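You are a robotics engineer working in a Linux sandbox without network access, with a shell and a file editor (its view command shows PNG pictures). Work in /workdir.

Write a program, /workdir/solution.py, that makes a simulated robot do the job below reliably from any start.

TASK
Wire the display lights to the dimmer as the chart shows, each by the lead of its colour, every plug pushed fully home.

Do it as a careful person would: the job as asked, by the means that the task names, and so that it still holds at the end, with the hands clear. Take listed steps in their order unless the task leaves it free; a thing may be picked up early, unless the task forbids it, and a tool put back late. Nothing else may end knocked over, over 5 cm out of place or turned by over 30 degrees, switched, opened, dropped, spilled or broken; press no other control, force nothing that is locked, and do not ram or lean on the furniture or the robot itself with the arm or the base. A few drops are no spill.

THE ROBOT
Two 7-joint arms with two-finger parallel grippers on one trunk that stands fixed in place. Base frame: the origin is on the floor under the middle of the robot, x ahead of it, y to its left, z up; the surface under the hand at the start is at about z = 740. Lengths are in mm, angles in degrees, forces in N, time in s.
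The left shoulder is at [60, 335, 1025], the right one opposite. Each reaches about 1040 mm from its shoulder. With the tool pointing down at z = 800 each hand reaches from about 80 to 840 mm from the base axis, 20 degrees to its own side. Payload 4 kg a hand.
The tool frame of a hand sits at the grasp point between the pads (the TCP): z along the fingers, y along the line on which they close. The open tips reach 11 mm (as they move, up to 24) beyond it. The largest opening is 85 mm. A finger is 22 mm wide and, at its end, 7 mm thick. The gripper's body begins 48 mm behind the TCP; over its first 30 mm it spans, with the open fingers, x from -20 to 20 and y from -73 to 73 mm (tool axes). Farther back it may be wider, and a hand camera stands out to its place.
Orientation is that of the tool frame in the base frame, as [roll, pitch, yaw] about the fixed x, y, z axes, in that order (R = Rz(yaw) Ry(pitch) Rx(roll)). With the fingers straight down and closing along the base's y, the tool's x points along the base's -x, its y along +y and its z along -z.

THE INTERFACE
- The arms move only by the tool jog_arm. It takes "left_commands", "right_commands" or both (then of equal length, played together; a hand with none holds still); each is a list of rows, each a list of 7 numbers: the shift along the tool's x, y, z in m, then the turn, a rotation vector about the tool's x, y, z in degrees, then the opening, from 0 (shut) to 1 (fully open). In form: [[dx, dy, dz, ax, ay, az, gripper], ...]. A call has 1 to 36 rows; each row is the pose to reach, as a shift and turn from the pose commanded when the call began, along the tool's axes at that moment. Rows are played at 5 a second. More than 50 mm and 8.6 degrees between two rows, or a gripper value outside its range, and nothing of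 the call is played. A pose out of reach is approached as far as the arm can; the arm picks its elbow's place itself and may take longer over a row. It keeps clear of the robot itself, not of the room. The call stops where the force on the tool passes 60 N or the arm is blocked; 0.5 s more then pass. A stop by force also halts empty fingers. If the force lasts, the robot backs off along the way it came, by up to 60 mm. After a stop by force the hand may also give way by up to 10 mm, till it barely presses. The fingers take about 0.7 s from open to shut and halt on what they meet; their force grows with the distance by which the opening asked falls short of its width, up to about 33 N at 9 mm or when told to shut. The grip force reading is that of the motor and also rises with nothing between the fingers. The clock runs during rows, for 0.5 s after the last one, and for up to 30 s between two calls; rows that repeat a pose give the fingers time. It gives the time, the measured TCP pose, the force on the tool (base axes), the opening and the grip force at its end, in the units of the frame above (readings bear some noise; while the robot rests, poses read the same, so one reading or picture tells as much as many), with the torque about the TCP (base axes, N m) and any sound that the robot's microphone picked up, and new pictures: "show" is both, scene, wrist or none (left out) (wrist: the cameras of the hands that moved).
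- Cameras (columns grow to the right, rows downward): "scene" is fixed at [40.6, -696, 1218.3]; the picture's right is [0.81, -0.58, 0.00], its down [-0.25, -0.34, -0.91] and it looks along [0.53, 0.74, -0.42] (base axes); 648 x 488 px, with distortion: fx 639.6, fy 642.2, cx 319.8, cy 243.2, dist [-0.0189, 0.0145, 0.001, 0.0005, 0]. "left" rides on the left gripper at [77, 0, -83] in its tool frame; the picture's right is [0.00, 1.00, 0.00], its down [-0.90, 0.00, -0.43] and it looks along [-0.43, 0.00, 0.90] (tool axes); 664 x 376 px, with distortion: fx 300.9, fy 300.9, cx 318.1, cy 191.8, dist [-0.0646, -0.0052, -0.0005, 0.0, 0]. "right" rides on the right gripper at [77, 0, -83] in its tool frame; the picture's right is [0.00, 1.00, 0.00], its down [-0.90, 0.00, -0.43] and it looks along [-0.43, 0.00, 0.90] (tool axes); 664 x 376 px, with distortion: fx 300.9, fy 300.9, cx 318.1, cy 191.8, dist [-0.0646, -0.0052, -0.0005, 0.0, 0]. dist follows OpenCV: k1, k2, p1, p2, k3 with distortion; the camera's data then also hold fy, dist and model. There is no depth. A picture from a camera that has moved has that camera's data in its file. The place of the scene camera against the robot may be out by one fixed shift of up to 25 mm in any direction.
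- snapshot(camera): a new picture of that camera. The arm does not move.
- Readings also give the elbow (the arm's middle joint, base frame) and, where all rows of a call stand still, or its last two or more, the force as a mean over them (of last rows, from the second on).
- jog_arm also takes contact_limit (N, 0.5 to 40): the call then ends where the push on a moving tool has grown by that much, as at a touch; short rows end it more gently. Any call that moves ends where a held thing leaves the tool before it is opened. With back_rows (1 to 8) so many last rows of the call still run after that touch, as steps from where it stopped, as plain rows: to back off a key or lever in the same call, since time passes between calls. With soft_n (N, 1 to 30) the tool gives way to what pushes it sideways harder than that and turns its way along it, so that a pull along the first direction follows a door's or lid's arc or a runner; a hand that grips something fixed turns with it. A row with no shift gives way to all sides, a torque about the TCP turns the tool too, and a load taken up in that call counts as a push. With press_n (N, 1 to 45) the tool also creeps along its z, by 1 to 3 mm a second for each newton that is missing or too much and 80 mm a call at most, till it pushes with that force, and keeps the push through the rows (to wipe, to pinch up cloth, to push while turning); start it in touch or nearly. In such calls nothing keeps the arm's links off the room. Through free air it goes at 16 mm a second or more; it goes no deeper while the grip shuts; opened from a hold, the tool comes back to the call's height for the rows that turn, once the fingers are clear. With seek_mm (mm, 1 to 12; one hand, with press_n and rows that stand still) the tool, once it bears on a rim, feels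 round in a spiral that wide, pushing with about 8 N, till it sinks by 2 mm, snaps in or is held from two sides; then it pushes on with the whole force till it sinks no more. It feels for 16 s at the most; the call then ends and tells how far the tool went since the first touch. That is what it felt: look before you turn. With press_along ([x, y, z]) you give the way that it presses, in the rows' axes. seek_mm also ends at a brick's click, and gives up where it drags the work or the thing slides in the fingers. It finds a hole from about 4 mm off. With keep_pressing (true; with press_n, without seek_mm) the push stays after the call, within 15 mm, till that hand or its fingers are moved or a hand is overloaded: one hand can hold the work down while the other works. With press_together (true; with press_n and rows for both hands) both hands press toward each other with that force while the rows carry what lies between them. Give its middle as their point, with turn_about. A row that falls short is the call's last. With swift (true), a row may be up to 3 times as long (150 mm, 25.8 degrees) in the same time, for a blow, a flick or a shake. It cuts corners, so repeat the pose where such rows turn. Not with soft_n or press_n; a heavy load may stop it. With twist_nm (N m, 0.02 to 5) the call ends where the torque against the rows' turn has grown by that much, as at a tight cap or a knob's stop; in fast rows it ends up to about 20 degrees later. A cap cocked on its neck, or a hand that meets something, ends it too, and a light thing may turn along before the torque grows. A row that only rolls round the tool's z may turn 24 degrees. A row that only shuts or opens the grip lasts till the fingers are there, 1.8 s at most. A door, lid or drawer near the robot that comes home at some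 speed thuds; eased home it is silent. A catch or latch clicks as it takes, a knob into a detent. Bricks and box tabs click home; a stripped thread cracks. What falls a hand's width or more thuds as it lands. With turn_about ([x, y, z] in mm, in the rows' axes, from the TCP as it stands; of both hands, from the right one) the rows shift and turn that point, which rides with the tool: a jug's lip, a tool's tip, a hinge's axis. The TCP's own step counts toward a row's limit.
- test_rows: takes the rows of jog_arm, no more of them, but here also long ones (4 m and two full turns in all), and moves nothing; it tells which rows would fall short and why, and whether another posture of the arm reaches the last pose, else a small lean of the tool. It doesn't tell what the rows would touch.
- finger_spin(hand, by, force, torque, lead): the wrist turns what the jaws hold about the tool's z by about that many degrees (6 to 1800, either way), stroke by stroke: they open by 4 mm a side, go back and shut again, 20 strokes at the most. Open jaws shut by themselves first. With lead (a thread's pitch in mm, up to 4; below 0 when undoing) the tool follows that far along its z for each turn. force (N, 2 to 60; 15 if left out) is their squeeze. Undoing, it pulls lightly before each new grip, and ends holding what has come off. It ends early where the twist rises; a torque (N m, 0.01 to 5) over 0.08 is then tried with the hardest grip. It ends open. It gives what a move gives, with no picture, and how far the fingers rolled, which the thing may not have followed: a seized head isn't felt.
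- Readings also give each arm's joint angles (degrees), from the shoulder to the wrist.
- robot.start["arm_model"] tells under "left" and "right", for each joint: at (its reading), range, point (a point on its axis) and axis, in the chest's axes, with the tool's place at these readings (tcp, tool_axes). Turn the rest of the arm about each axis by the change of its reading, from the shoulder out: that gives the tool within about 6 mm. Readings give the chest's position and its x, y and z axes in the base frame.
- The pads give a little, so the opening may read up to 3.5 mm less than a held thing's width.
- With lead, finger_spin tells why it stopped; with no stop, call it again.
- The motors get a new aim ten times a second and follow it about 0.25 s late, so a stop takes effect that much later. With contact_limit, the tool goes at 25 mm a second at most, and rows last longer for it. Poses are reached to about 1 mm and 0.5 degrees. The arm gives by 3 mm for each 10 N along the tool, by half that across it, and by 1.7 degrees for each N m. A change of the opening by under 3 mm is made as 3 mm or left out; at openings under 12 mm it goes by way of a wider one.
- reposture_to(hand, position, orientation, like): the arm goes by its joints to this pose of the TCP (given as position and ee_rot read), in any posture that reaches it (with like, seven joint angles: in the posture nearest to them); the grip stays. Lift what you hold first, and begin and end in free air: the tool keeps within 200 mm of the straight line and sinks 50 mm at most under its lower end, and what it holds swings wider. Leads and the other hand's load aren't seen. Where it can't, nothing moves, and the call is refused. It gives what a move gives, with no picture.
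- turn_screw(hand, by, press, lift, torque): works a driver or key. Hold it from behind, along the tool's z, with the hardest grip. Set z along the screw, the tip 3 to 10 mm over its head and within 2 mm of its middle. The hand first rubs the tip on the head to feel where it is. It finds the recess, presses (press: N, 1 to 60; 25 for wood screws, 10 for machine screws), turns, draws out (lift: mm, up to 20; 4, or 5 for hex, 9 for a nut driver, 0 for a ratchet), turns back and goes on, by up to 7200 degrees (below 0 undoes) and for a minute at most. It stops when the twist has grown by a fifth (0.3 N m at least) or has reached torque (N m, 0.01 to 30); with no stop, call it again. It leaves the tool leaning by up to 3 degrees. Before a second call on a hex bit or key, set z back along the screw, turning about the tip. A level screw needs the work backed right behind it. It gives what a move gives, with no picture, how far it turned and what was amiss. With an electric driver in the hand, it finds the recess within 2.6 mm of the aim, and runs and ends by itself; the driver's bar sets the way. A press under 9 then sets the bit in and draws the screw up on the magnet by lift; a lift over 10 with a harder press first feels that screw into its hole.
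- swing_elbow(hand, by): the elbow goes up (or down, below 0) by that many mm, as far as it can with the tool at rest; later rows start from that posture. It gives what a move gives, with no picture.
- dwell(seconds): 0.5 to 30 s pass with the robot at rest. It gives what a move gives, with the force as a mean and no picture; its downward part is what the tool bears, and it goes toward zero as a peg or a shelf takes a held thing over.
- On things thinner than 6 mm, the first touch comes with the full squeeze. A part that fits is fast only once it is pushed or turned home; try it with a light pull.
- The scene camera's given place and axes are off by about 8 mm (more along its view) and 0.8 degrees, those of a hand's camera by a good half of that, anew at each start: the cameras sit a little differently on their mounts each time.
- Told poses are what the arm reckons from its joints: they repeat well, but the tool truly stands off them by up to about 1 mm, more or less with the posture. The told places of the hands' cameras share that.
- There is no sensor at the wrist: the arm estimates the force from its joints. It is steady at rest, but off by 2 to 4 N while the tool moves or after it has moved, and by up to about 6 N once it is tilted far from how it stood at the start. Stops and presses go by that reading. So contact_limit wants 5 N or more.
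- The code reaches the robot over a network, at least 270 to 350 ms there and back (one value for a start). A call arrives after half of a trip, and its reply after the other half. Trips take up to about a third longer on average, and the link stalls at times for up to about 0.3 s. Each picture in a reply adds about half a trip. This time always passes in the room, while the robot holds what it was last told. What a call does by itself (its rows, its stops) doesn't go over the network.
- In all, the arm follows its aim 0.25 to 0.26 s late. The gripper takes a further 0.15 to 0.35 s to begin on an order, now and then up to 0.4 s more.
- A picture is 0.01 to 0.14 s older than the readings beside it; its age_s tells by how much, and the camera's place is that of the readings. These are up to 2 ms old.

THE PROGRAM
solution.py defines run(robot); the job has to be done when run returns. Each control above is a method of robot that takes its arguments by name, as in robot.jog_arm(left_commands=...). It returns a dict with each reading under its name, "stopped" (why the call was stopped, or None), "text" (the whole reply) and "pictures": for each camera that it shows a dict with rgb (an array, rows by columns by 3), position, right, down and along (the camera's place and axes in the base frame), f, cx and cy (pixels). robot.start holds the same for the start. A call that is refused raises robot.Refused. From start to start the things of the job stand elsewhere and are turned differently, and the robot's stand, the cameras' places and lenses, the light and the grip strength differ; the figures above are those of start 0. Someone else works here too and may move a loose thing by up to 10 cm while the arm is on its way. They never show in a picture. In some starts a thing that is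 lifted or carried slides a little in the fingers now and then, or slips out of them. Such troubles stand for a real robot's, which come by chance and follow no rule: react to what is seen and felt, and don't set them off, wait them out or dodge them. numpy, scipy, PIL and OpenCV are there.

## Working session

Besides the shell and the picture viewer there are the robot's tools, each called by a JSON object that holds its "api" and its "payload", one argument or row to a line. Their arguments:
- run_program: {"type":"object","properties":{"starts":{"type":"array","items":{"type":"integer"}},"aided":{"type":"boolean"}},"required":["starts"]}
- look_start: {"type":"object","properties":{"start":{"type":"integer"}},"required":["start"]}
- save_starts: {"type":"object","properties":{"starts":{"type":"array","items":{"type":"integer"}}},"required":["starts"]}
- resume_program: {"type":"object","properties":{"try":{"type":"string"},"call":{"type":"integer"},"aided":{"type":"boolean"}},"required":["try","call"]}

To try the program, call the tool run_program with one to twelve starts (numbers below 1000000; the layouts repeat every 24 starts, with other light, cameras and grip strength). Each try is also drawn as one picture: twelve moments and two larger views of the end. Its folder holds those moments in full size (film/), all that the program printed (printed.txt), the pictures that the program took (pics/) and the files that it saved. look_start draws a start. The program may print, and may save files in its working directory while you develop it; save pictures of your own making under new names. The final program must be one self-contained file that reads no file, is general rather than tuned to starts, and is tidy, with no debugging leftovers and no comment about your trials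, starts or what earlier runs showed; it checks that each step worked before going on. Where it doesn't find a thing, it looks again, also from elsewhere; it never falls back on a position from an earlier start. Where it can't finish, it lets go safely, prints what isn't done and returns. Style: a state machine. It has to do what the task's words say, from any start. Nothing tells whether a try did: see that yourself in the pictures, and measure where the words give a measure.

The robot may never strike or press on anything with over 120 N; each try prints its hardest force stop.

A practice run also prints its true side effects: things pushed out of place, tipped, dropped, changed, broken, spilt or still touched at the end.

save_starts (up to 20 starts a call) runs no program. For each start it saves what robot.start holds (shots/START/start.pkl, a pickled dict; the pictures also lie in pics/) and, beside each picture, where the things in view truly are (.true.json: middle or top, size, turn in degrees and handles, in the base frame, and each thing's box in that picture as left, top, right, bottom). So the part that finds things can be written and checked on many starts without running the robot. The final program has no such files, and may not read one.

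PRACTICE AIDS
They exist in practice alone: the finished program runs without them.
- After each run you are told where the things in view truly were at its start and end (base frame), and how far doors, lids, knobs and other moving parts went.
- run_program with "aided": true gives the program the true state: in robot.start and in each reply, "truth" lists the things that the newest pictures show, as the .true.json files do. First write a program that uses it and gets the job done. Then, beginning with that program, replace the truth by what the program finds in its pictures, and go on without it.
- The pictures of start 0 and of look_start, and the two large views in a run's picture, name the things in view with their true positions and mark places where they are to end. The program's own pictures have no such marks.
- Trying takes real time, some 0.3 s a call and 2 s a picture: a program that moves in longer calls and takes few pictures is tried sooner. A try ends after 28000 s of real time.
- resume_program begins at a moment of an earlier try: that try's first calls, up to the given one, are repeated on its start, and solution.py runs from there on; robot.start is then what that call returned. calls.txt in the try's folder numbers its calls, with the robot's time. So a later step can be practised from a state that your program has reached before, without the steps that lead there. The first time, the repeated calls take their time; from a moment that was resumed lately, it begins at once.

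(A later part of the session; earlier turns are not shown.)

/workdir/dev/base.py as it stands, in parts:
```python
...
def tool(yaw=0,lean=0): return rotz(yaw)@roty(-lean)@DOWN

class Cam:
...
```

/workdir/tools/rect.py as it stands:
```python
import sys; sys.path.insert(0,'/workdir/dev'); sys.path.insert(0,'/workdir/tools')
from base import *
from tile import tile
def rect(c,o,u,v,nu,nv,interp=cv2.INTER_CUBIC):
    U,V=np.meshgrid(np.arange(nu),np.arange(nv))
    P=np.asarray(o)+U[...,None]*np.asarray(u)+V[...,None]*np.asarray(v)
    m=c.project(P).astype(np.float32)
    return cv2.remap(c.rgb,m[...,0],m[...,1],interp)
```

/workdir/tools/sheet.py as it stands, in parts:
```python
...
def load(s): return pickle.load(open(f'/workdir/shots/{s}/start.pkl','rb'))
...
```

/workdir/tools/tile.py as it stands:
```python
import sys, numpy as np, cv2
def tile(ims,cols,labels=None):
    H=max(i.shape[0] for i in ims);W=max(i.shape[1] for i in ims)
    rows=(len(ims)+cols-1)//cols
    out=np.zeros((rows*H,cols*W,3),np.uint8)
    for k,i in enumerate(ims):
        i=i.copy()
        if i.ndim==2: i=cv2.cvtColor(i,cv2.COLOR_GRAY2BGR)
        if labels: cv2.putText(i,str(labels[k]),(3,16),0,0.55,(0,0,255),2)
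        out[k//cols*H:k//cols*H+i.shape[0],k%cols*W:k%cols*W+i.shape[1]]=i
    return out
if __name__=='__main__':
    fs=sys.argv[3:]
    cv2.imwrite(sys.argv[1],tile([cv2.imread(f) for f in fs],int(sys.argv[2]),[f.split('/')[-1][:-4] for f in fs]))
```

View /workdir/runs/008_start0/film.png

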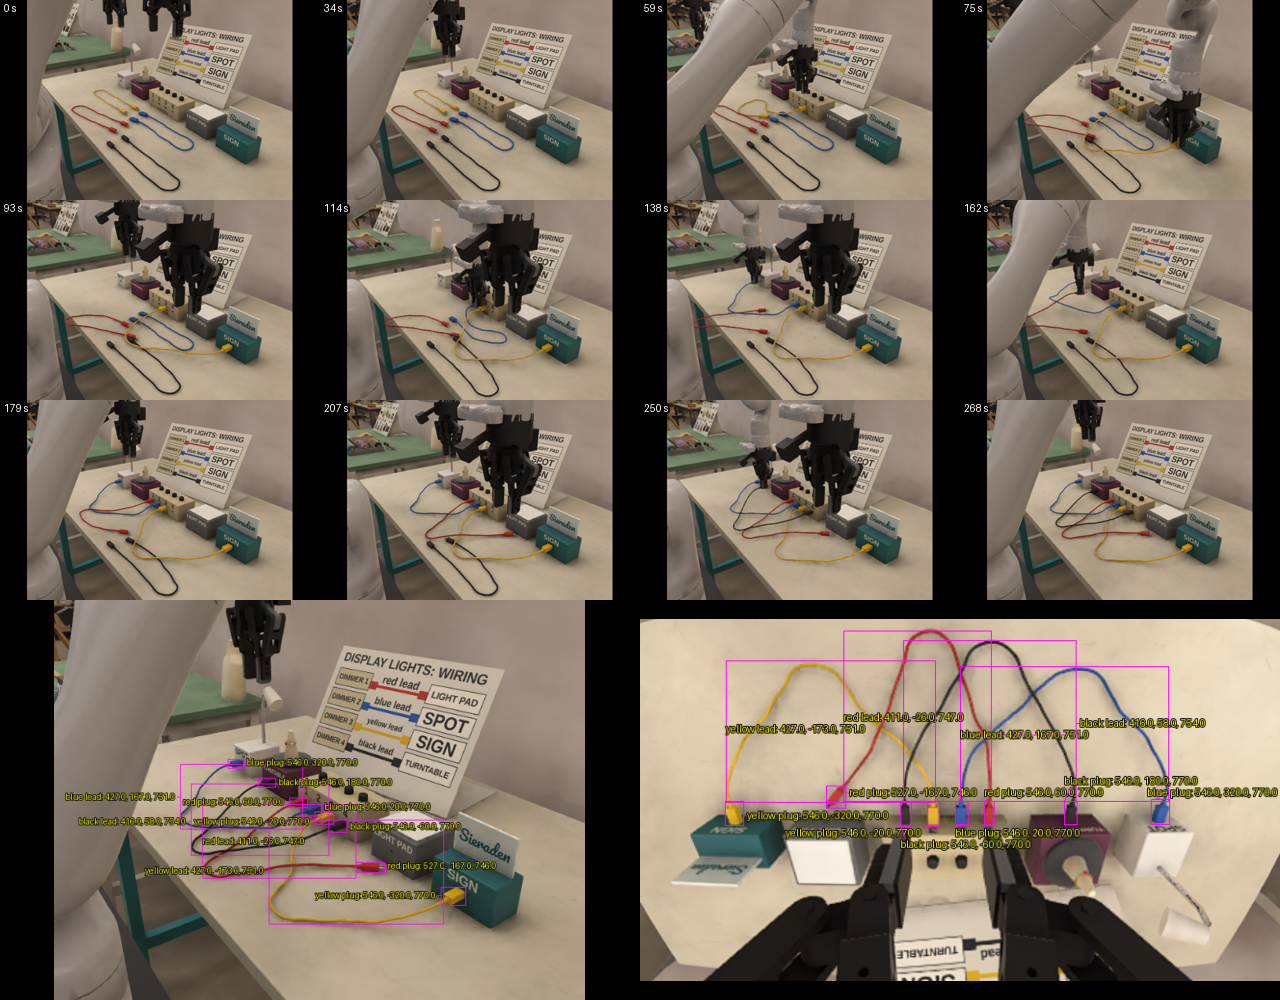

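```bash
cd /workdir; df -h /workdir | tail -1
python3 - <<'EOF'
import sys; sys.path.insert(0,'tools')
from rect import *
np.set_printoptions(suppress=True,precision=2,linewidth=200)
from collections import defaultdict
S=defaultdict(list)
for s in range(24):
    d=pickle.load(open(f'shots/{s}/start.pkl','rb'))
    for h in ['left','right']:
        c=Cam(d['pictures'][h]); im=c.rgb.astype(np.float32)
        px=im[:235].reshape(-1,3); l=px.sum(1); t=np.median(px[(l>np.percentile(l,55))&(l<np.percentile(l,95))],0)
        S['table'].append(t)
        for th in json.load(open(f'shots/{s}/pics/000_{h}.true.json'))['things']:
            if th['name'].endswith('plug'):
                b=th['box']; u,v=(b[0]+b[2])//2,(b[1]+b[3])//2
                if 10<u<654 and 10<v<235:
                    p=im[v-7:v+8,u-7:u+8].reshape(-1,3); k=np.argsort(-np.abs(p/t-1).sum(1))[:50]
                    S[th['name']].append(np.median(p[k],0)/t)
for k,v in S.items(): v=np.array(v); print(k,len(v),np.percentile(v,2,0),np.median(v,0),np.percentile(v,98,0))
L=pickle.load(open('runs/008_start0/log.pkl','rb'))
ims=[]
for n in range(8):
    h=['right','right','left','left','right','right','left','left'][n]
    ims+= [L[n*12+k]['pictures'][h]['rgb'][150:376,240:400,::-1] for k in (8,9,12)]
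cv2.imwrite('view/a.png',cv2.resize(tile([ims[i] for j in range(3) for i in range(j,24,3)],8),None,fx=1.4,fy=1.4,interpolation=cv2.INTER_CUBIC))
EOF
```

```text
/dev/vda        252G  1.7G   80G   2% /
table 48 [192.64 176.82 153.  ] [219.  198.5 175. ] [254.06 237.08 212.9 ]
red plug 89 [0.56 0.2  0.17] [0.76 0.31 0.3 ] [0.87 0.37 0.37]
blue plug 90 [0.16 0.27 0.54] [0.27 0.4  0.7 ] [0.34 0.5  0.93]
yellow plug 87 [0.66 0.57 0.15] [0.78 0.67 0.26] [1.06 0.9  0.37]
black plug 91 [0.18 0.18 0.19] [0.26 0.26 0.28] [0.34 0.34 0.37]
```

View /workdir/view/a.png

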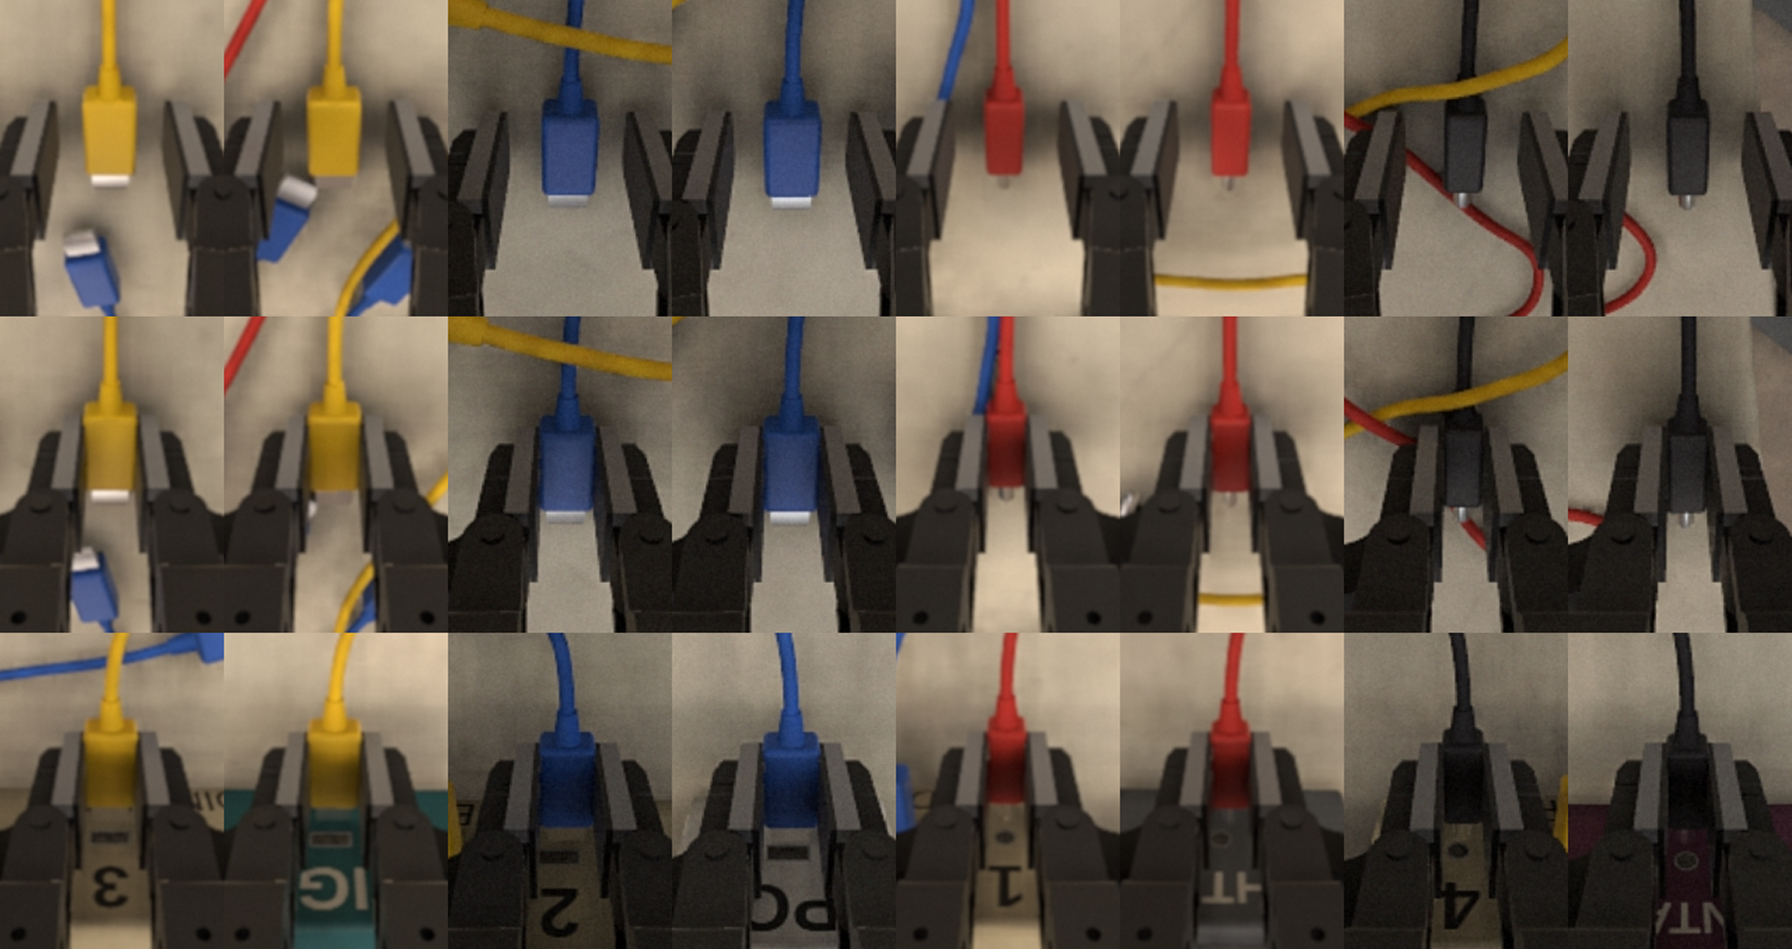

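```bash
cd /workdir; mkdir -p src; cat > src/10_geometry.py <<'EOF'
import itertools
from dataclasses import dataclass, field, replace

import cv2
import numpy as np
from scipy import ndimage
from scipy.optimize import least_squares, linear_sum_assignment
from scipy.spatial.transform import Rotation

# ---------------------------------------------------------------------------
# Geometry. Lengths are in mm, angles in degrees, forces in N.
# ---------------------------------------------------------------------------

HANDS = ("left", "right")
SIDE = {"left": 1.0, "right": -1.0}
OTHER = {"left": "right", "right": "left"}
UP = np.array([0.0, 0.0, 1.0])
TABLE = 740.0
FULL_OPENING = 85.0
SHOULDER = np.array([60.0, 335.0, 1025.0])
WRIST_BEHIND_TCP = 309.0
REACH = (270.0, 715.0)              # from shoulder to wrist, well short of the arm's ends
CAMERA_AT = np.array([77.0, 0.0, -83.0])


def turn(axis, angle):
    return Rotation.from_euler(axis, angle, degrees=True).as_matrix()


def wrap(angle):
    return (angle + 180.0) % 360.0 - 180.0


def heading(yaw):
    return turn("z", yaw)[:, 0]


def box(x, y, z):
    """The eight corners of a box, given its three ranges."""
    return np.array(list(itertools.product(x, y, z)), float)


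@dataclass(frozen=True)
class Pose:
    p: np.ndarray
    R: np.ndarray

    def __matmul__(self, other):
        return Pose(self.apply(other.p), self.R @ other.R)

    def apply(self, points):
        return np.asarray(points, float) @ self.R.T + self.p

    def local(self, points):
        return (np.asarray(points, float) - self.p) @ self.R

    def inverse(self):
        return Pose(-self.p @ self.R, self.R.T)

    def shifted(self, by):
        return Pose(self.p + by, self.R)

    def at_height(self, z):
        return self.shifted(UP * (z - self.p[2]))

    def nudged(self, step):
        """This pose after a shift and a turn, both in its own axes."""
        return self @ Pose(np.array(step[:3], float), Rotation.from_rotvec(step[3:], degrees=True).as_matrix())

    def step_to(self, other):
        change = self.inverse() @ other
        return np.r_[change.p, Rotation.from_matrix(change.R).as_rotvec(degrees=True)]

    @property
    def yaw(self):
        return float(np.degrees(np.arctan2(self.R[1, 0], self.R[0, 0])))


def level_pose(position, yaw):
    return Pose(np.array(position, float), turn("z", yaw))


def tool_axes(yaw, lean=0.0, roll=0.0):
    """Fingers down and the camera behind, facing along yaw; lean swings the tips ahead."""
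    return turn("z", yaw) @ turn("x", roll) @ turn("y", -lean) @ np.diag([-1.0, 1.0, -1.0])


def tool_yaw(pose):
    """The way that a tool faces, as in tool_axes."""
    return float(np.degrees(np.arctan2(-pose.R[0, 1], pose.R[1, 1])))


def camera_over(position, yaw, lean):
    """The tool's pose that puts its camera at this position."""
    axes = tool_axes(yaw, lean)
    return Pose(np.array(position, float) - axes @ CAMERA_AT, axes)


def shoulder_to_wrist(hand, pose):
    return pose.apply([0.0, 0.0, -WRIST_BEHIND_TCP]) - SHOULDER * [1.0, SIDE[hand], 1.0]


def in_reach(hand, *poses):
    return all(REACH[0] <= np.linalg.norm(shoulder_to_wrist(hand, pose)) <= REACH[1] for pose in poses)


def within_reach(hand, pose):
    """The nearest pose at the same height that the arm reaches with ease."""
    arm = shoulder_to_wrist(hand, pose)
    flat = np.hypot(arm[0], arm[1])
    least, most = np.sqrt(np.maximum(np.square(REACH) - arm[2] ** 2, 1.0))
    return pose.shifted(arm * [1.0, 1.0, 0.0] * (np.clip(flat, least + 1.0, most - 1.0) / flat - 1.0))


def tip_reach(opening):
    """How far the finger tips stand beyond the TCP; they swing on links 57 mm long."""
    return float(np.sqrt(57.1 ** 2 - (opening / 2 - 5.5) ** 2) - 32.7)


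def finger_parts(opening):
    """The convex parts of both fingers, as corner points in the tool's axes."""
    pad, tip = opening / 2, tip_reach(opening)
    knuckle = box((-14, 14), (pad + 8, pad + 32), (tip - 58, tip - 47))
    parts = [box((-11, 11), (pad, pad + 7), (tip - 38, tip)),
             box((-8, 8), (pad + 7, pad + 14), (tip - 47, tip - 11)),
             np.r_[box((-14, 14), (pad + 2, pad + 16), (tip - 47, tip - 38)), knuckle],
             np.r_[box((-20, 20), (pad + 1, pad + 14), (tip - 56, tip - 45)), knuckle,
                   box((-20, 20), (6, 62 + opening / 8), (-85, -65))]]
    return [part * [1, side, 1] for side in (1, -1) for part in parts]
EOF
cat > src/20_pictures.py <<'EOF'


# ---------------------------------------------------------------------------
# Pictures
# ---------------------------------------------------------------------------

class View:
    """One picture of a hand's camera, with the place from which it was taken."""

    def __init__(self, picture, hand, tool, opening, mounts):
        self.rgb = np.asarray(picture["rgb"])
        self.hand, self.tool, self.opening, self.mounts = hand, tool, opening, mounts
        axes = np.array([picture["right"], picture["down"], picture["along"]], float).T
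        self.told = Pose(np.array(picture["position"], float), Rotation.from_matrix(axes).as_matrix())
        self.focal = np.array([picture["f"], picture.get("fy", picture["f"])], float)
        self.centre = np.array([picture["cx"], picture["cy"]], float)
        self.distortion = np.array(picture.get("dist", np.zeros(5)), float)
        self.cache = {}

    @property
    def pose(self):
        """The camera's place, corrected by what is known of its mount."""
        return self.told @ self.mounts[self.hand]

    def project(self, points, pose=None):
        local = (pose or self.pose).local(points)
        depth = np.maximum(local[..., 2], 1e-3)
        x, y = np.clip(local[..., 0] / depth, -1.5, 1.5), np.clip(local[..., 1] / depth, -1.0, 1.0)
        k1, k2, p1, p2, k3 = self.distortion
        r2 = x * x + y * y
        gain = 1 + r2 * (k1 + r2 * (k2 + r2 * k3))
        bent = np.stack([x * gain + 2 * p1 * x * y + p2 * (r2 + 2 * x * x),
                         y * gain + p1 * (r2 + 2 * y * y) + 2 * p2 * x * y], -1)
        return bent * self.focal + self.centre

    def on_plane(self, pixels, origin, normal):
        """Where the rays through these pixels meet a plane."""
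        pixels = np.asarray(pixels, float)
        matrix = np.array([[self.focal[0], 0, self.centre[0]], [0, self.focal[1], self.centre[1]], [0, 0, 1]])
        flat = cv2.undistortPoints(pixels.reshape(-1, 1, 2), matrix, self.distortion).reshape(-1, 2)
        pose = self.pose
        rays = np.c_[flat, np.ones(len(flat))] @ pose.R.T
        points = pose.p + rays * (((origin - pose.p) @ normal) / (rays @ normal))[:, None]
        return points.reshape(pixels.shape[:-1] + (3,))

    def sample(self, image, points):
        """An image of this view, read off at a grid of points in space; zero outside it."""
        pixels = self.project(points).astype(np.float32)
        return cv2.remap(image, pixels[..., 0], pixels[..., 1], cv2.INTER_LINEAR)

    def covered_by(self, parts, margin=0):
        """The pixels that these convex parts cover."""
        mask = np.zeros(self.rgb.shape[:2], np.uint8)
        for part in parts:
            cv2.fillConvexPoly(mask, cv2.convexHull(np.round(self.project(part)).astype(np.int32)), 1)
        return cv2.dilate(mask, disc(margin)) > 0

    def unhidden(self, margin):
        """One where the picture shows the room, zero at its rim and on the fingers."""
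        mask = ~self.covered_by([self.tool.apply(part) for part in finger_parts(self.opening)], margin)
        mask[:2] = mask[-2:] = mask[:, :2] = mask[:, -2:] = False
        return mask.astype(np.float32)

    @property
    def balanced(self):
        """The picture, scaled so that the pale table top reads one in each channel."""
        if "balanced" not in self.cache:
            image = cv2.GaussianBlur(self.rgb.astype(np.float32), (0, 0), 0.6)
            pixels = image[:220:3, ::3].reshape(-1, 3)
            light = pixels.sum(1)
            low, high = np.percentile(light, [60, 92])
            self.cache["balanced"] = image / np.median(pixels[(light >= low) & (light <= high)], 0)
        return self.cache["balanced"]

    @property
    def grey(self):
        return self.balanced.mean(2)


def disc(radius):
    return cv2.getStructuringElement(cv2.MORPH_ELLIPSE, (2 * int(radius) + 1,) * 2)


def grid(frame, xs, ys, zs):
    """Points along two of a frame's axes; the third is given as one number."""
    return frame.apply(np.stack(np.meshgrid(xs, ys, zs, indexing="ij"), -1).squeeze())


def peak_offset(before, at, after):
    return 0.5 * (before - after) / min(before - 2 * at + after, -1e-9)
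EOF
cat > src/30_row.py <<'EOF'


# ---------------------------------------------------------------------------
# The row of boxes and its sockets. The row's frame stands on the table in the
# plane of the boxes' fronts: x into the boxes, y along them, z up.
# ---------------------------------------------------------------------------

SOCKET_HEIGHT = 30.0


def find_row(views, guess=None):
    """The line along which the dark boxes stand on the table, and how far they extend along it."""
    origin = level_pose([0.0, 0.0, TABLE], 0.0)
    xs, ys = np.arange(250.0, 1000.0, 1.0), np.arange(-800.0, 800.0, 2.0)
    feet = []
    for view in views:
        points = grid(origin, xs, ys, 0.0)
        grey, seen = view.sample(view.grey, points), view.sample(view.unhidden(16), points) > 0.99
        dark = cv2.morphologyEx(((grey < 0.55) & seen).astype(np.uint8), cv2.MORPH_OPEN, np.ones((21, 13), np.uint8))
        pale = ndimage.uniform_filter1d(((grey > 0.62) & seen).astype(float), 24, axis=0)
        step = np.gradient(ndimage.gaussian_filter(grey, 1.0), axis=0)
        for i, j in np.argwhere(np.diff(dark.astype(int), axis=0) > 0):
            if 20 <= i < len(xs) - 20 and pale[i - 20, j] > 0.4:
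                feet.append([xs[i - 4 + np.argmin(step[i - 4:i + 16, j])], ys[j], TABLE])
    feet = np.array(feet).reshape(-1, 3)
    if guess is not None:
        feet = feet[np.abs(guess.local(feet)[:, 0]) < 25]
    lines = []
    for yaw in np.arange(-30.0, 30.1, 1.0) if guess is None else [guess.yaw]:
        depths = feet @ heading(yaw)
        for depth in np.unique(np.round(depths / 3) * 3):
            lines.append((np.sum(np.abs(depths - depth) < 5), depth, yaw))
    lines = [line for line in lines if line[0] >= (60 if guess is None else 15)]
    if not lines:
        return None
    nearest = min(lines, key=lambda line: np.median(feet[np.abs(feet @ heading(line[2]) - line[1]) < 5, 0]))
    front = feet[np.abs(feet @ heading(nearest[2]) - nearest[1]) < 40]
    _, depth, yaw = max(lines, key=lambda line: np.sum(np.abs(front @ heading(line[2]) - line[1]) < 5))
    row = level_pose(heading(yaw) * depth + UP * TABLE, yaw)
    local = row.local(feet)
    local = local[np.abs(local[:, 0]) < 6]
    return row.shifted(row.R[:, 0] * np.median(local[:, 0])), np.percentile(local[:, 1], [1, 99])


def socket_kernels(kind, pitch):
    """Four filters, one for each side of a socket's mouth, that answer to dark within and pale without."""
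    y, z = np.meshgrid(*[np.arange(-round(10 / pitch), round(10 / pitch) + 1) * pitch] * 2, indexing="ij")
    if kind == "round":
        outside, sideways = np.hypot(y, z) - 3.1, np.abs(y) > np.abs(z)
    else:
        outside, sideways = np.maximum(np.abs(y) - 6.5, np.abs(z) - 2.8), np.abs(y) - 6.5 > np.abs(z) - 2.8
    kernels = []
    for side in (sideways & (y > 0), sideways & (y < 0), ~sideways & (z > 0), ~sideways & (z < 0)):
        kernel = side * outside * np.exp(-0.5 * (outside / 0.7) ** 2)
        kernels.append((kernel / np.where(kernel > 0, kernel[kernel > 0].sum(), -kernel[kernel < 0].sum())))
    return [kernel.astype(np.float32) for kernel in kernels], ((outside > 2.2) & (outside < 3.5)).astype(np.float32)


def find_sockets(view, row):
    """The sockets in one view of the row's front, each as its kind and its pixel."""
    pitch = 0.4
    ys = row.local(view.pose.p)[1] + np.arange(-260.0, 260.0, pitch)
    zs = SOCKET_HEIGHT + np.arange(-16.0, 16.0, pitch)
    points = grid(row, 0.0, ys, zs)
    image = np.log(view.sample(view.grey, points) + 0.05)
    usable = cv2.erode(view.sample(view.unhidden(10), points), np.ones((41, 31), np.uint8)) > 0.99
    sight = points - view.pose.p
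    usable &= (sight @ row.R[:, 0] > 0.45 * np.linalg.norm(sight, axis=-1)) & (np.abs(zs - SOCKET_HEIGHT) < 5)
    found = []
    for kind in ("round", "flat"):
        kernels, ring = socket_kernels(kind, pitch)
        sides = np.array([cv2.filter2D(image, -1, kernel) for kernel in kernels])
        mean = cv2.filter2D(image, -1, ring / ring.sum())
        unrest = np.sqrt(np.maximum(cv2.filter2D(image * image, -1, ring / ring.sum()) - mean * mean, 0))
        score, weakest = sides.mean(0), sides.min(0)
        peaks = usable & (score == ndimage.maximum_filter(score, 21))
        for i, j in np.argwhere(peaks & (weakest > 0.35 * score) & (score > 0.05) & (score > 1.2 * unrest)):
            point = row.apply([0.0, ys[i] + pitch * peak_offset(*score[i - 1:i + 2, j]),
                               zs[j] + pitch * peak_offset(*score[i, j - 1:j + 2])])
            found.append((score[i, j], kind, point))
    kept = []
    for _, kind, point in sorted(found, key=lambda entry: -entry[0]):
        if all(np.linalg.norm(point - other) > 15 for _, other in kept):
            kept.append((kind, point))
    return [(kind, view.project(point)) for kind, point in kept]
EOF
cat > src/60_arms.py <<'EOF'


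# ---------------------------------------------------------------------------
# The arms
# ---------------------------------------------------------------------------

class Arms:
    """Moves the hands by poses in the base frame and keeps the newest readings."""

    def __init__(self, robot):
        self.robot, self.reply = robot, robot.start
        self.openings = {hand: min(self.width(hand), FULL_OPENING) for hand in HANDS}
        self.mounts = {hand: level_pose(np.zeros(3), 0.0) for hand in HANDS}
        self.views, self.heard = {}, ""

    def pose(self, hand):
        axes = Rotation.from_euler("xyz", self.reply[hand + "_ee_rot"], degrees=True).as_matrix()
        return Pose(np.array(self.reply[hand + "_position"], float), axes)

    def width(self, hand):
        return float(self.reply[hand + "_gripper_width"])

    def force(self, hand):
        return np.array(self.reply[hand + "_force"], float)

    def joints(self, hand):
        return np.array(self.reply[hand + "_joint angles"], float)

    def take(self, reply):
        self.reply = reply
        self.heard += " " + str(reply.get("heard") or "")
        for hand, picture in (reply.get("pictures") or {}).items():
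            if hand in HANDS:
                self.views[hand] = View(picture, hand, self.pose(hand), self.width(hand), self.mounts)

    def rows(self, hand, poses):
        start = self.pose(hand)
        steps = [start.step_to(pose) for pose in poses]
        return [[*map(float, step[:3] / 1000), *map(float, step[3:]), self.openings[hand] / FULL_OPENING]
                for step in steps]

    def path(self, hand, waypoints, stride):
        """Poses from the present one through the waypoints, close enough together for rows."""
        poses, here = [], self.pose(hand)
        for waypoint in waypoints:
            swing = wrap(tool_yaw(waypoint)) - self.facing(hand, here)
            rest = Rotation.from_matrix(here.R.T @ turn("z", -swing) @ waypoint.R).as_rotvec()
            angle = abs(swing) + np.degrees(np.linalg.norm(rest))
            count = int(max(np.linalg.norm(waypoint.p - here.p) / stride, angle / 7.5)) + 1
            poses += [Pose(here.p + (waypoint.p - here.p) * share,
                           turn("z", swing * share) @ here.R @ Rotation.from_rotvec(rest * share).as_matrix())
                      for share in np.arange(1, count + 1) / count]
            here = waypoint
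        return poses

    def facing(self, hand, pose):
        return tool_yaw(pose)

    def move(self, stride=42.0, look=False, limit=None, rest=1, **waypoints):
        """Takes one or both hands through their waypoints; tells whether nothing stopped them."""
        paths = {hand: self.path(hand, poses, stride) for hand, poses in waypoints.items()}
        length = max(map(len, paths.values())) + rest
        paths = {hand: poses + poses[-1:] * (length - len(poses)) for hand, poses in paths.items()}
        for first in range(0, length, 20):
            orders = {hand + "_commands": self.rows(hand, poses[first:first + 20]) for hand, poses in paths.items()}
            if limit:
                orders["contact_limit"] = limit
            if look and first + 20 >= length:
                orders["show"] = "wrist"
            self.take(self.robot.jog_arm(**orders))
            if self.reply["stopped"]:
                return False
        return True

    def turn_wrist_over(self, hand):
        """Takes the wrist's other posture, in which its last joint has room to turn both ways."""
        like = self.joints(hand)
        if like[5] > 0:
            like[4:] = like[4] - np.copysign(180.0, like[4]), -like[5], like[6] - np.copysign(180.0, like[6])
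            self.take(self.robot.reposture_to(hand=hand, position=self.reply[hand + "_position"],
                                              orientation=self.reply[hand + "_ee_rot"], like=like.tolist()))
EOF
cat > dev/recorder.py <<'EOF'


# ---- development only: records every call and reply ----
import pickle as _pk, time as _tm
class _Recorder:
    def __init__(s, robot):
        s._r = robot; s.Refused = robot.Refused; s.log = []; s.notes=[]; s.n=0
        s.start = robot.start; s._keep('start', {}, robot.start)
    def _keep(s, name, kw, reply):
        r = dict(reply); pics = {}
        for c, p in (r.get('pictures') or {}).items():
            p = dict(p); p['png'] = cv2.imencode('.png', np.asarray(p.pop('rgb')), [cv2.IMWRITE_PNG_COMPRESSION,1])[1]; pics[c] = p
        r['pictures'] = pics; r['_call'] = (name, kw); r['_n']=s.n; s.log.append(r)
    def __getattr__(s, name):
        def call(**kw):
            s.n+=1
            try: reply = getattr(s._r, name)(**kw)
            except s.Refused as e:
                s.notes.append((len(s.log)-1,'REFUSED %s %s'%(name,e))); raise
            s._keep(name, kw, reply); return reply
        return call
    def note(s,*a): s.notes.append((len(s.log)-1,' '.join(str(v) for v in a)))
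    def save(s):
        _pk.dump(s.log, open('log.pkl', 'wb'))
        open('notes.txt','w').write(''.join('%d %s\n'%n for n in s.notes))
EOF
cat > dev/ex6.py <<'EOF'

def run(robot):
    robot=_Recorder(robot)
    try:
        arms=Arms(robot)
        arms.move(**{h:[Pose(np.array([400.,SIDE[h]*300,1060]),tool_axes(-8*SIDE[h]))] for h in HANDS})
        for h in HANDS: arms.turn_wrist_over(h)
        arms.move(look=True,**{h:[camera_over([360,SIDE[h]*190,1150],0,12)] for h in HANDS})
        row,span=find_row(list(arms.views.values()))
        mid=span.mean(); print(row.p.round(),row.yaw,span)
        def front(h,y,yaw,lean,dist,drop):
            aim=row.apply([0,y,SOCKET_HEIGHT]); d=turn('z',row.yaw+yaw)@[np.cos(np.radians(drop)),0,-np.sin(np.radians(drop))]
            return within_reach(h,camera_over(aim-d*dist,row.yaw+yaw,lean))
        for h in HANDS:
            o=OTHER[h]; s=SIDE[h]
            park=Pose(np.array([300.,SIDE[o]*400,1020]),tool_axes(0))
            arms.move(**{o:[park]})
            c=mid+70
            for a in [(c+s*280,0,25,215,42),(c+s*150,0,25,215,42),(c+s*90,-s*35,20,215,46),(c+s*90,s*35,20,215,46),(c+s*60,0,5,215,55),(c,0,25,215,42),(c+s*120,0,25,300,40)]:
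                p=front(h,*a); arms.move(look=True,**{h:[p]})
                robot.note(h,a,p.p.round(),np.round(p.step_to(arms.pose(h)),1),arms.joints(h),arms.reply['stopped'])
            arms.move(look=True,**{h:[within_reach(h,camera_over(row.apply([-80,c+s*30,390]),row.yaw,28))]})
            robot.note(h,arms.joints(h))
        arms.move(look=True,**{h:[within_reach(h,camera_over(row.apply([-205,c+SIDE[h]*175,350]),row.yaw,-5))] for h in HANDS})
    finally: robot.save()
EOF
cat > tools/lib.py <<'EOF'
import glob, pickle, json, sys, os
sys.path.insert(0,'/workdir/tools')
from tile import tile
exec(''.join(open(f).read() for f in sorted(glob.glob('/workdir/src/*.py'))))
np.set_printoptions(suppress=True,precision=2,linewidth=200)
def ident(): return {h:level_pose(np.zeros(3),0) for h in HANDS}
def load(run):
    run=glob.glob(f'/workdir/runs/{run}*')[0] if not os.path.exists(run) else run
    return pickle.load(open(run+'/log.pkl','rb'))
def pic(r,c):
    p=dict(r['pictures'][c])
    if 'rgb' not in p: p['rgb']=cv2.imdecode(p['png'],1)
    return p
def toolpose(r,h): return Pose(np.array(r[h+'_position'],float),Rotation.from_euler('xyz',r[h+'_ee_rot'],degrees=True).as_matrix())
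def view(r,h,mounts=None): return View(pic(r,h),h,toolpose(r,h),r[h+'_gripper_width'],mounts or ident())
def shot(s): return pickle.load(open(f'/workdir/shots/{s}/start.pkl','rb'))
def bgr(v): return v.rgb[...,::-1].copy()
EOF
python3 - <<'EOF'
import sys; sys.path.insert(0,'tools')
from lib import *
import time
for s in range(24):
    d=shot(s); t=time.time(); r=find_row([view(d,h) for h in HANDS])
    print(s,None if r is None else (r[0].p.round().tolist(),r[0].yaw,r[1].round().tolist()),round(time.time()-t,1),end=' | ')
L=load('006'); ims=[]
for k in (2+2,6,12):
    v=view(L[k],'right',{'right':level_pose([0,0,0],0).nudged([0.4,2.5,-8.6,-.2,-.14,0])}); im=cv2.convertScaleAbs(bgr(v),alpha=1.5)
    for part in finger_parts(v.opening): cv2.polylines(im,[cv2.convexHull(v.project(v.tool.apply(part)).round().astype(np.int32))],True,(0,255,0))
    ims.append(im[190:])
v=view(load('004')[4],'right',v.mounts); im=cv2.convertScaleAbs(bgr(v),alpha=1.5)
for part in finger_parts(v.opening): cv2.polylines(im,[cv2.convexHull(v.project(v.tool.apply(part)).round().astype(np.int32))],True,(0,255,0))
cv2.imwrite('view/a.png',tile(ims+[im[190:]],2))
EOF
```

```text
0 ([566.0, -20.0, 740.0], -2.0, [-347.0, 283.0]) 0.3 | 1 ([659.0, 11.0, 740.0], 1.0, [-325.0, 208.0]) 0.2 | 2 ([558.0, 0.0, 740.0], 0.0, [-323.0, 269.0]) 0.2 | 3 ([714.0, -50.0, 740.0], -4.0, [-209.0, 266.0]) 0.2 | 4 ([667.0, -23.0, 740.0], -2.0, [-411.0, 220.0]) 0.2 | 5 ([614.0, -21.0, 740.0], -2.0, [-297.0, 185.0]) 0.2 | 6 ([707.0, 12.0, 740.0], 1.0, [-351.0, -101.0]) 0.2 | 7 ([719.0, 0.0, 740.0], 0.0, [-353.0, 227.0]) 0.2 | 8 ([563.0, -39.0, 740.0], -4.0, [-233.0, 375.0]) 0.2 | 9 ([715.0, 0.0, 740.0], 0.0, [-436.0, 174.0]) 0.2 | 10 ([611.0, 0.0, 740.0], 0.0, [-420.0, 130.0]) 0.2 | 11 ([668.0, -23.0, 740.0], -2.0, [-282.0,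 142.0]) 0.2 | 12 ([662.0, -12.0, 740.0], -1.0, [-310.0, 313.0]) 0.2 | 13 ([660.0, -12.0, 740.0], -1.0, [-217.0, 306.0]) 0.2 | 14 ([715.0, -12.0, 740.0], -1.0, [-332.0, 195.0]) 0.2 | 15 ([610.0, -11.0, 740.0], -1.0, [-162.0, 306.0]) 0.2 | 16 ([680.0, -24.0, 740.0], -2.0, [-448.0, 44.0]) 0.2 | 17 ([652.0, 0.0, 740.0], 0.0, [-421.0, 183.0]) 0.2 | 18 ([697.0, 37.0, 740.0], 3.0000000000000004, [-438.0, -172.0]) 0.2 | 19 ([661.0, 0.0, 740.0], 0.0, [-416.0, 134.0]) 0.2 | 20 ([615.0, 0.0, 740.0], 0.0, [-502.0, 134.0]) 0.2 | 21 ([714.0, 0.0, 740.0], 0.0, [-466.0, 130.0]) 0.2 | 22 ([618.0, 11.0, 740.0], 1.0, [-428.0, 175.0]) 0.2 | 23 ([661.0, -12.0, 740.0], -1.0, [-281.0, 297.0]) 0.2 | 
```

View /workdir/view/a.png

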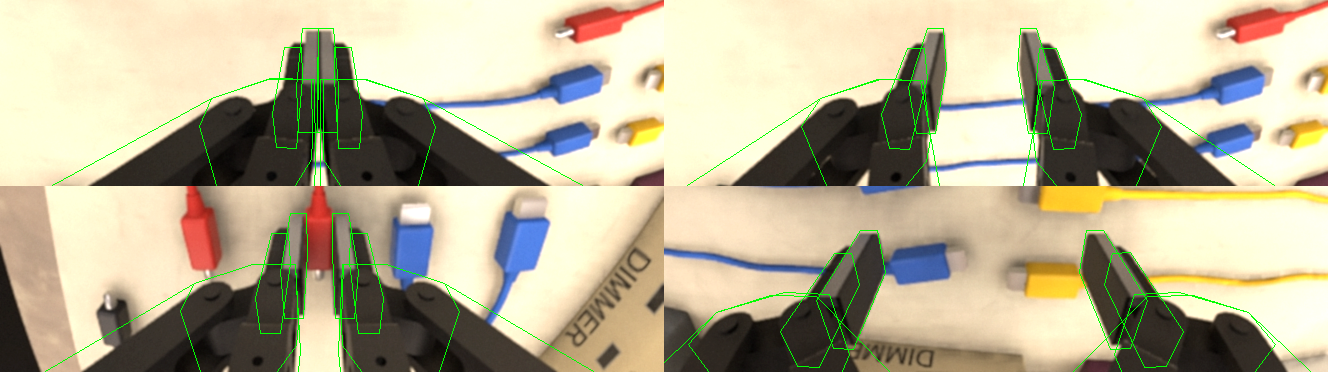

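```bash
cd /workdir; python3 - <<'EOF'
s=open('src/30_row.py').read()
a=s.index("    feet = np.array(feet).reshape(-1, 3)"); b=s.index("def socket_kernels")
s=s[:a]+'''    return np.array(feet).reshape(-1, 3)


def find_row(views):
    """The nearest line along which dark boxes stand, and how far they extend along it."""
    feet = np.concatenate([box_feet(view) for view in views])
    lines = [np.abs(feet @ heading(yaw) - depth) < 6 for yaw in np.arange(-30.0, 30.1, 1.0)
             for depth in np.unique(np.round(feet @ heading(yaw) / 4) * 4)]
    lines = [line for line in lines if line.sum() >= 60]
    if not lines:
        return None
    nearest = np.median(feet[min(lines, key=lambda line: np.median(feet[line, 0])), 0])
    feet = feet[max((line for line in lines if np.median(feet[line, 0]) < nearest + 60), key=np.sum)]
    slope, depth = np.polyfit(feet[:, 1], feet[:, 0], 1)
    row = level_pose([depth, 0.0, TABLE], -np.degrees(np.arctan(slope)))
    return row, np.percentile(row.local(feet)[:, 1], [1, 99])


'''+s[b:]
a=s.index("def find_row(views, guess=None)"); b=s.index("    return np.array(feet).reshape(-1, 3)")
s=s[:a]+'''def box_feet(view):
    """Points at which, going away from the robot, the pale table gives way to something large and dark."""
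    xs, ys = np.arange(250.0, 1000.0, 1.0), np.arange(-800.0, 800.0, 2.0)
    points = grid(level_pose([0.0, 0.0, TABLE], 0.0), xs, ys, 0.0)
    grey, seen = view.sample(view.grey, points), view.sample(view.unhidden(16), points) > 0.99
    dark = cv2.morphologyEx(((grey < 0.55) & seen).astype(np.uint8), cv2.MORPH_OPEN, np.ones((21, 13), np.uint8))
    pale = ndimage.uniform_filter1d(((grey > 0.62) & seen).astype(float), 24, axis=0)
    step = np.gradient(ndimage.gaussian_filter(grey, 1.0), axis=0)
    feet = [[xs[i - 4 + np.argmin(step[i - 4:i + 16, j])], ys[j], TABLE]
            for i, j in np.argwhere(np.diff(dark.astype(int), axis=0) > 0)
            if 20 <= i < len(xs) - 20 and pale[i - 20, j] > 0.4]
'''+s[b:]
open('src/30_row.py','w').write(s)
EOF
python3 - <<'EOF'
import sys; sys.path.insert(0,'tools')
from lib import *
for s in range(24):
    d=shot(s); r=find_row([view(d,h) for h in HANDS])
    print(s,None if r is None else (round(r[0].p[0]),round(r[0].yaw,1),r[1].round().tolist()),end=' | ')
EOF
cat src/*.py dev/recorder.py dev/ex6.py > solution.py
```

```text
0 (572, -3.0, [-366.0, 281.0]) | 1 (663, -0.1, [-314.0, 230.0]) | 2 (557, 0.0, [-323.0, 271.0]) | 3 (709, -1.0, [-273.0, 330.0]) | 4 (660, -0.8, [-432.0, 182.0]) | 5 (609, -0.0, [-317.0, 275.0]) | 6 (713, -0.4, [-332.0, 270.0]) | 7 (718, 0.3, [-351.0, 231.0]) | 8 (557, -0.5, [-309.0, 267.0]) | 9 (716, -0.5, [-436.0, 174.0]) | 10 (612, -0.2, [-420.0, 130.0]) | 11 (661, -0.1, [-303.0, 227.0]) | 12 (659, -0.1, [-320.0, 296.0]) | 13 (660, 1.0, [-273.0, 283.0]) | 14 (714, 0.1, [-426.0, 178.0]) | 15 (611, 0.0, [-287.0, 293.0]) | 16 (670, -0.2, [-479.0, 125.0]) | 17 (659, -1.1, [-417.0, 184.0]) | 18 (712, 0.5, [-382.0, 234.0]) | 19 (651, 0.9, [-416.0, 124.0]) | 20 (616, -0.9, [-491.0, 133.0]) | 21 (713, -0.3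, [-468.0, 130.0]) | 22 (619, 0.7, [-417.0, 189.0]) | 23 (660, -0.2, [-292.0, 278.0]) | 
```

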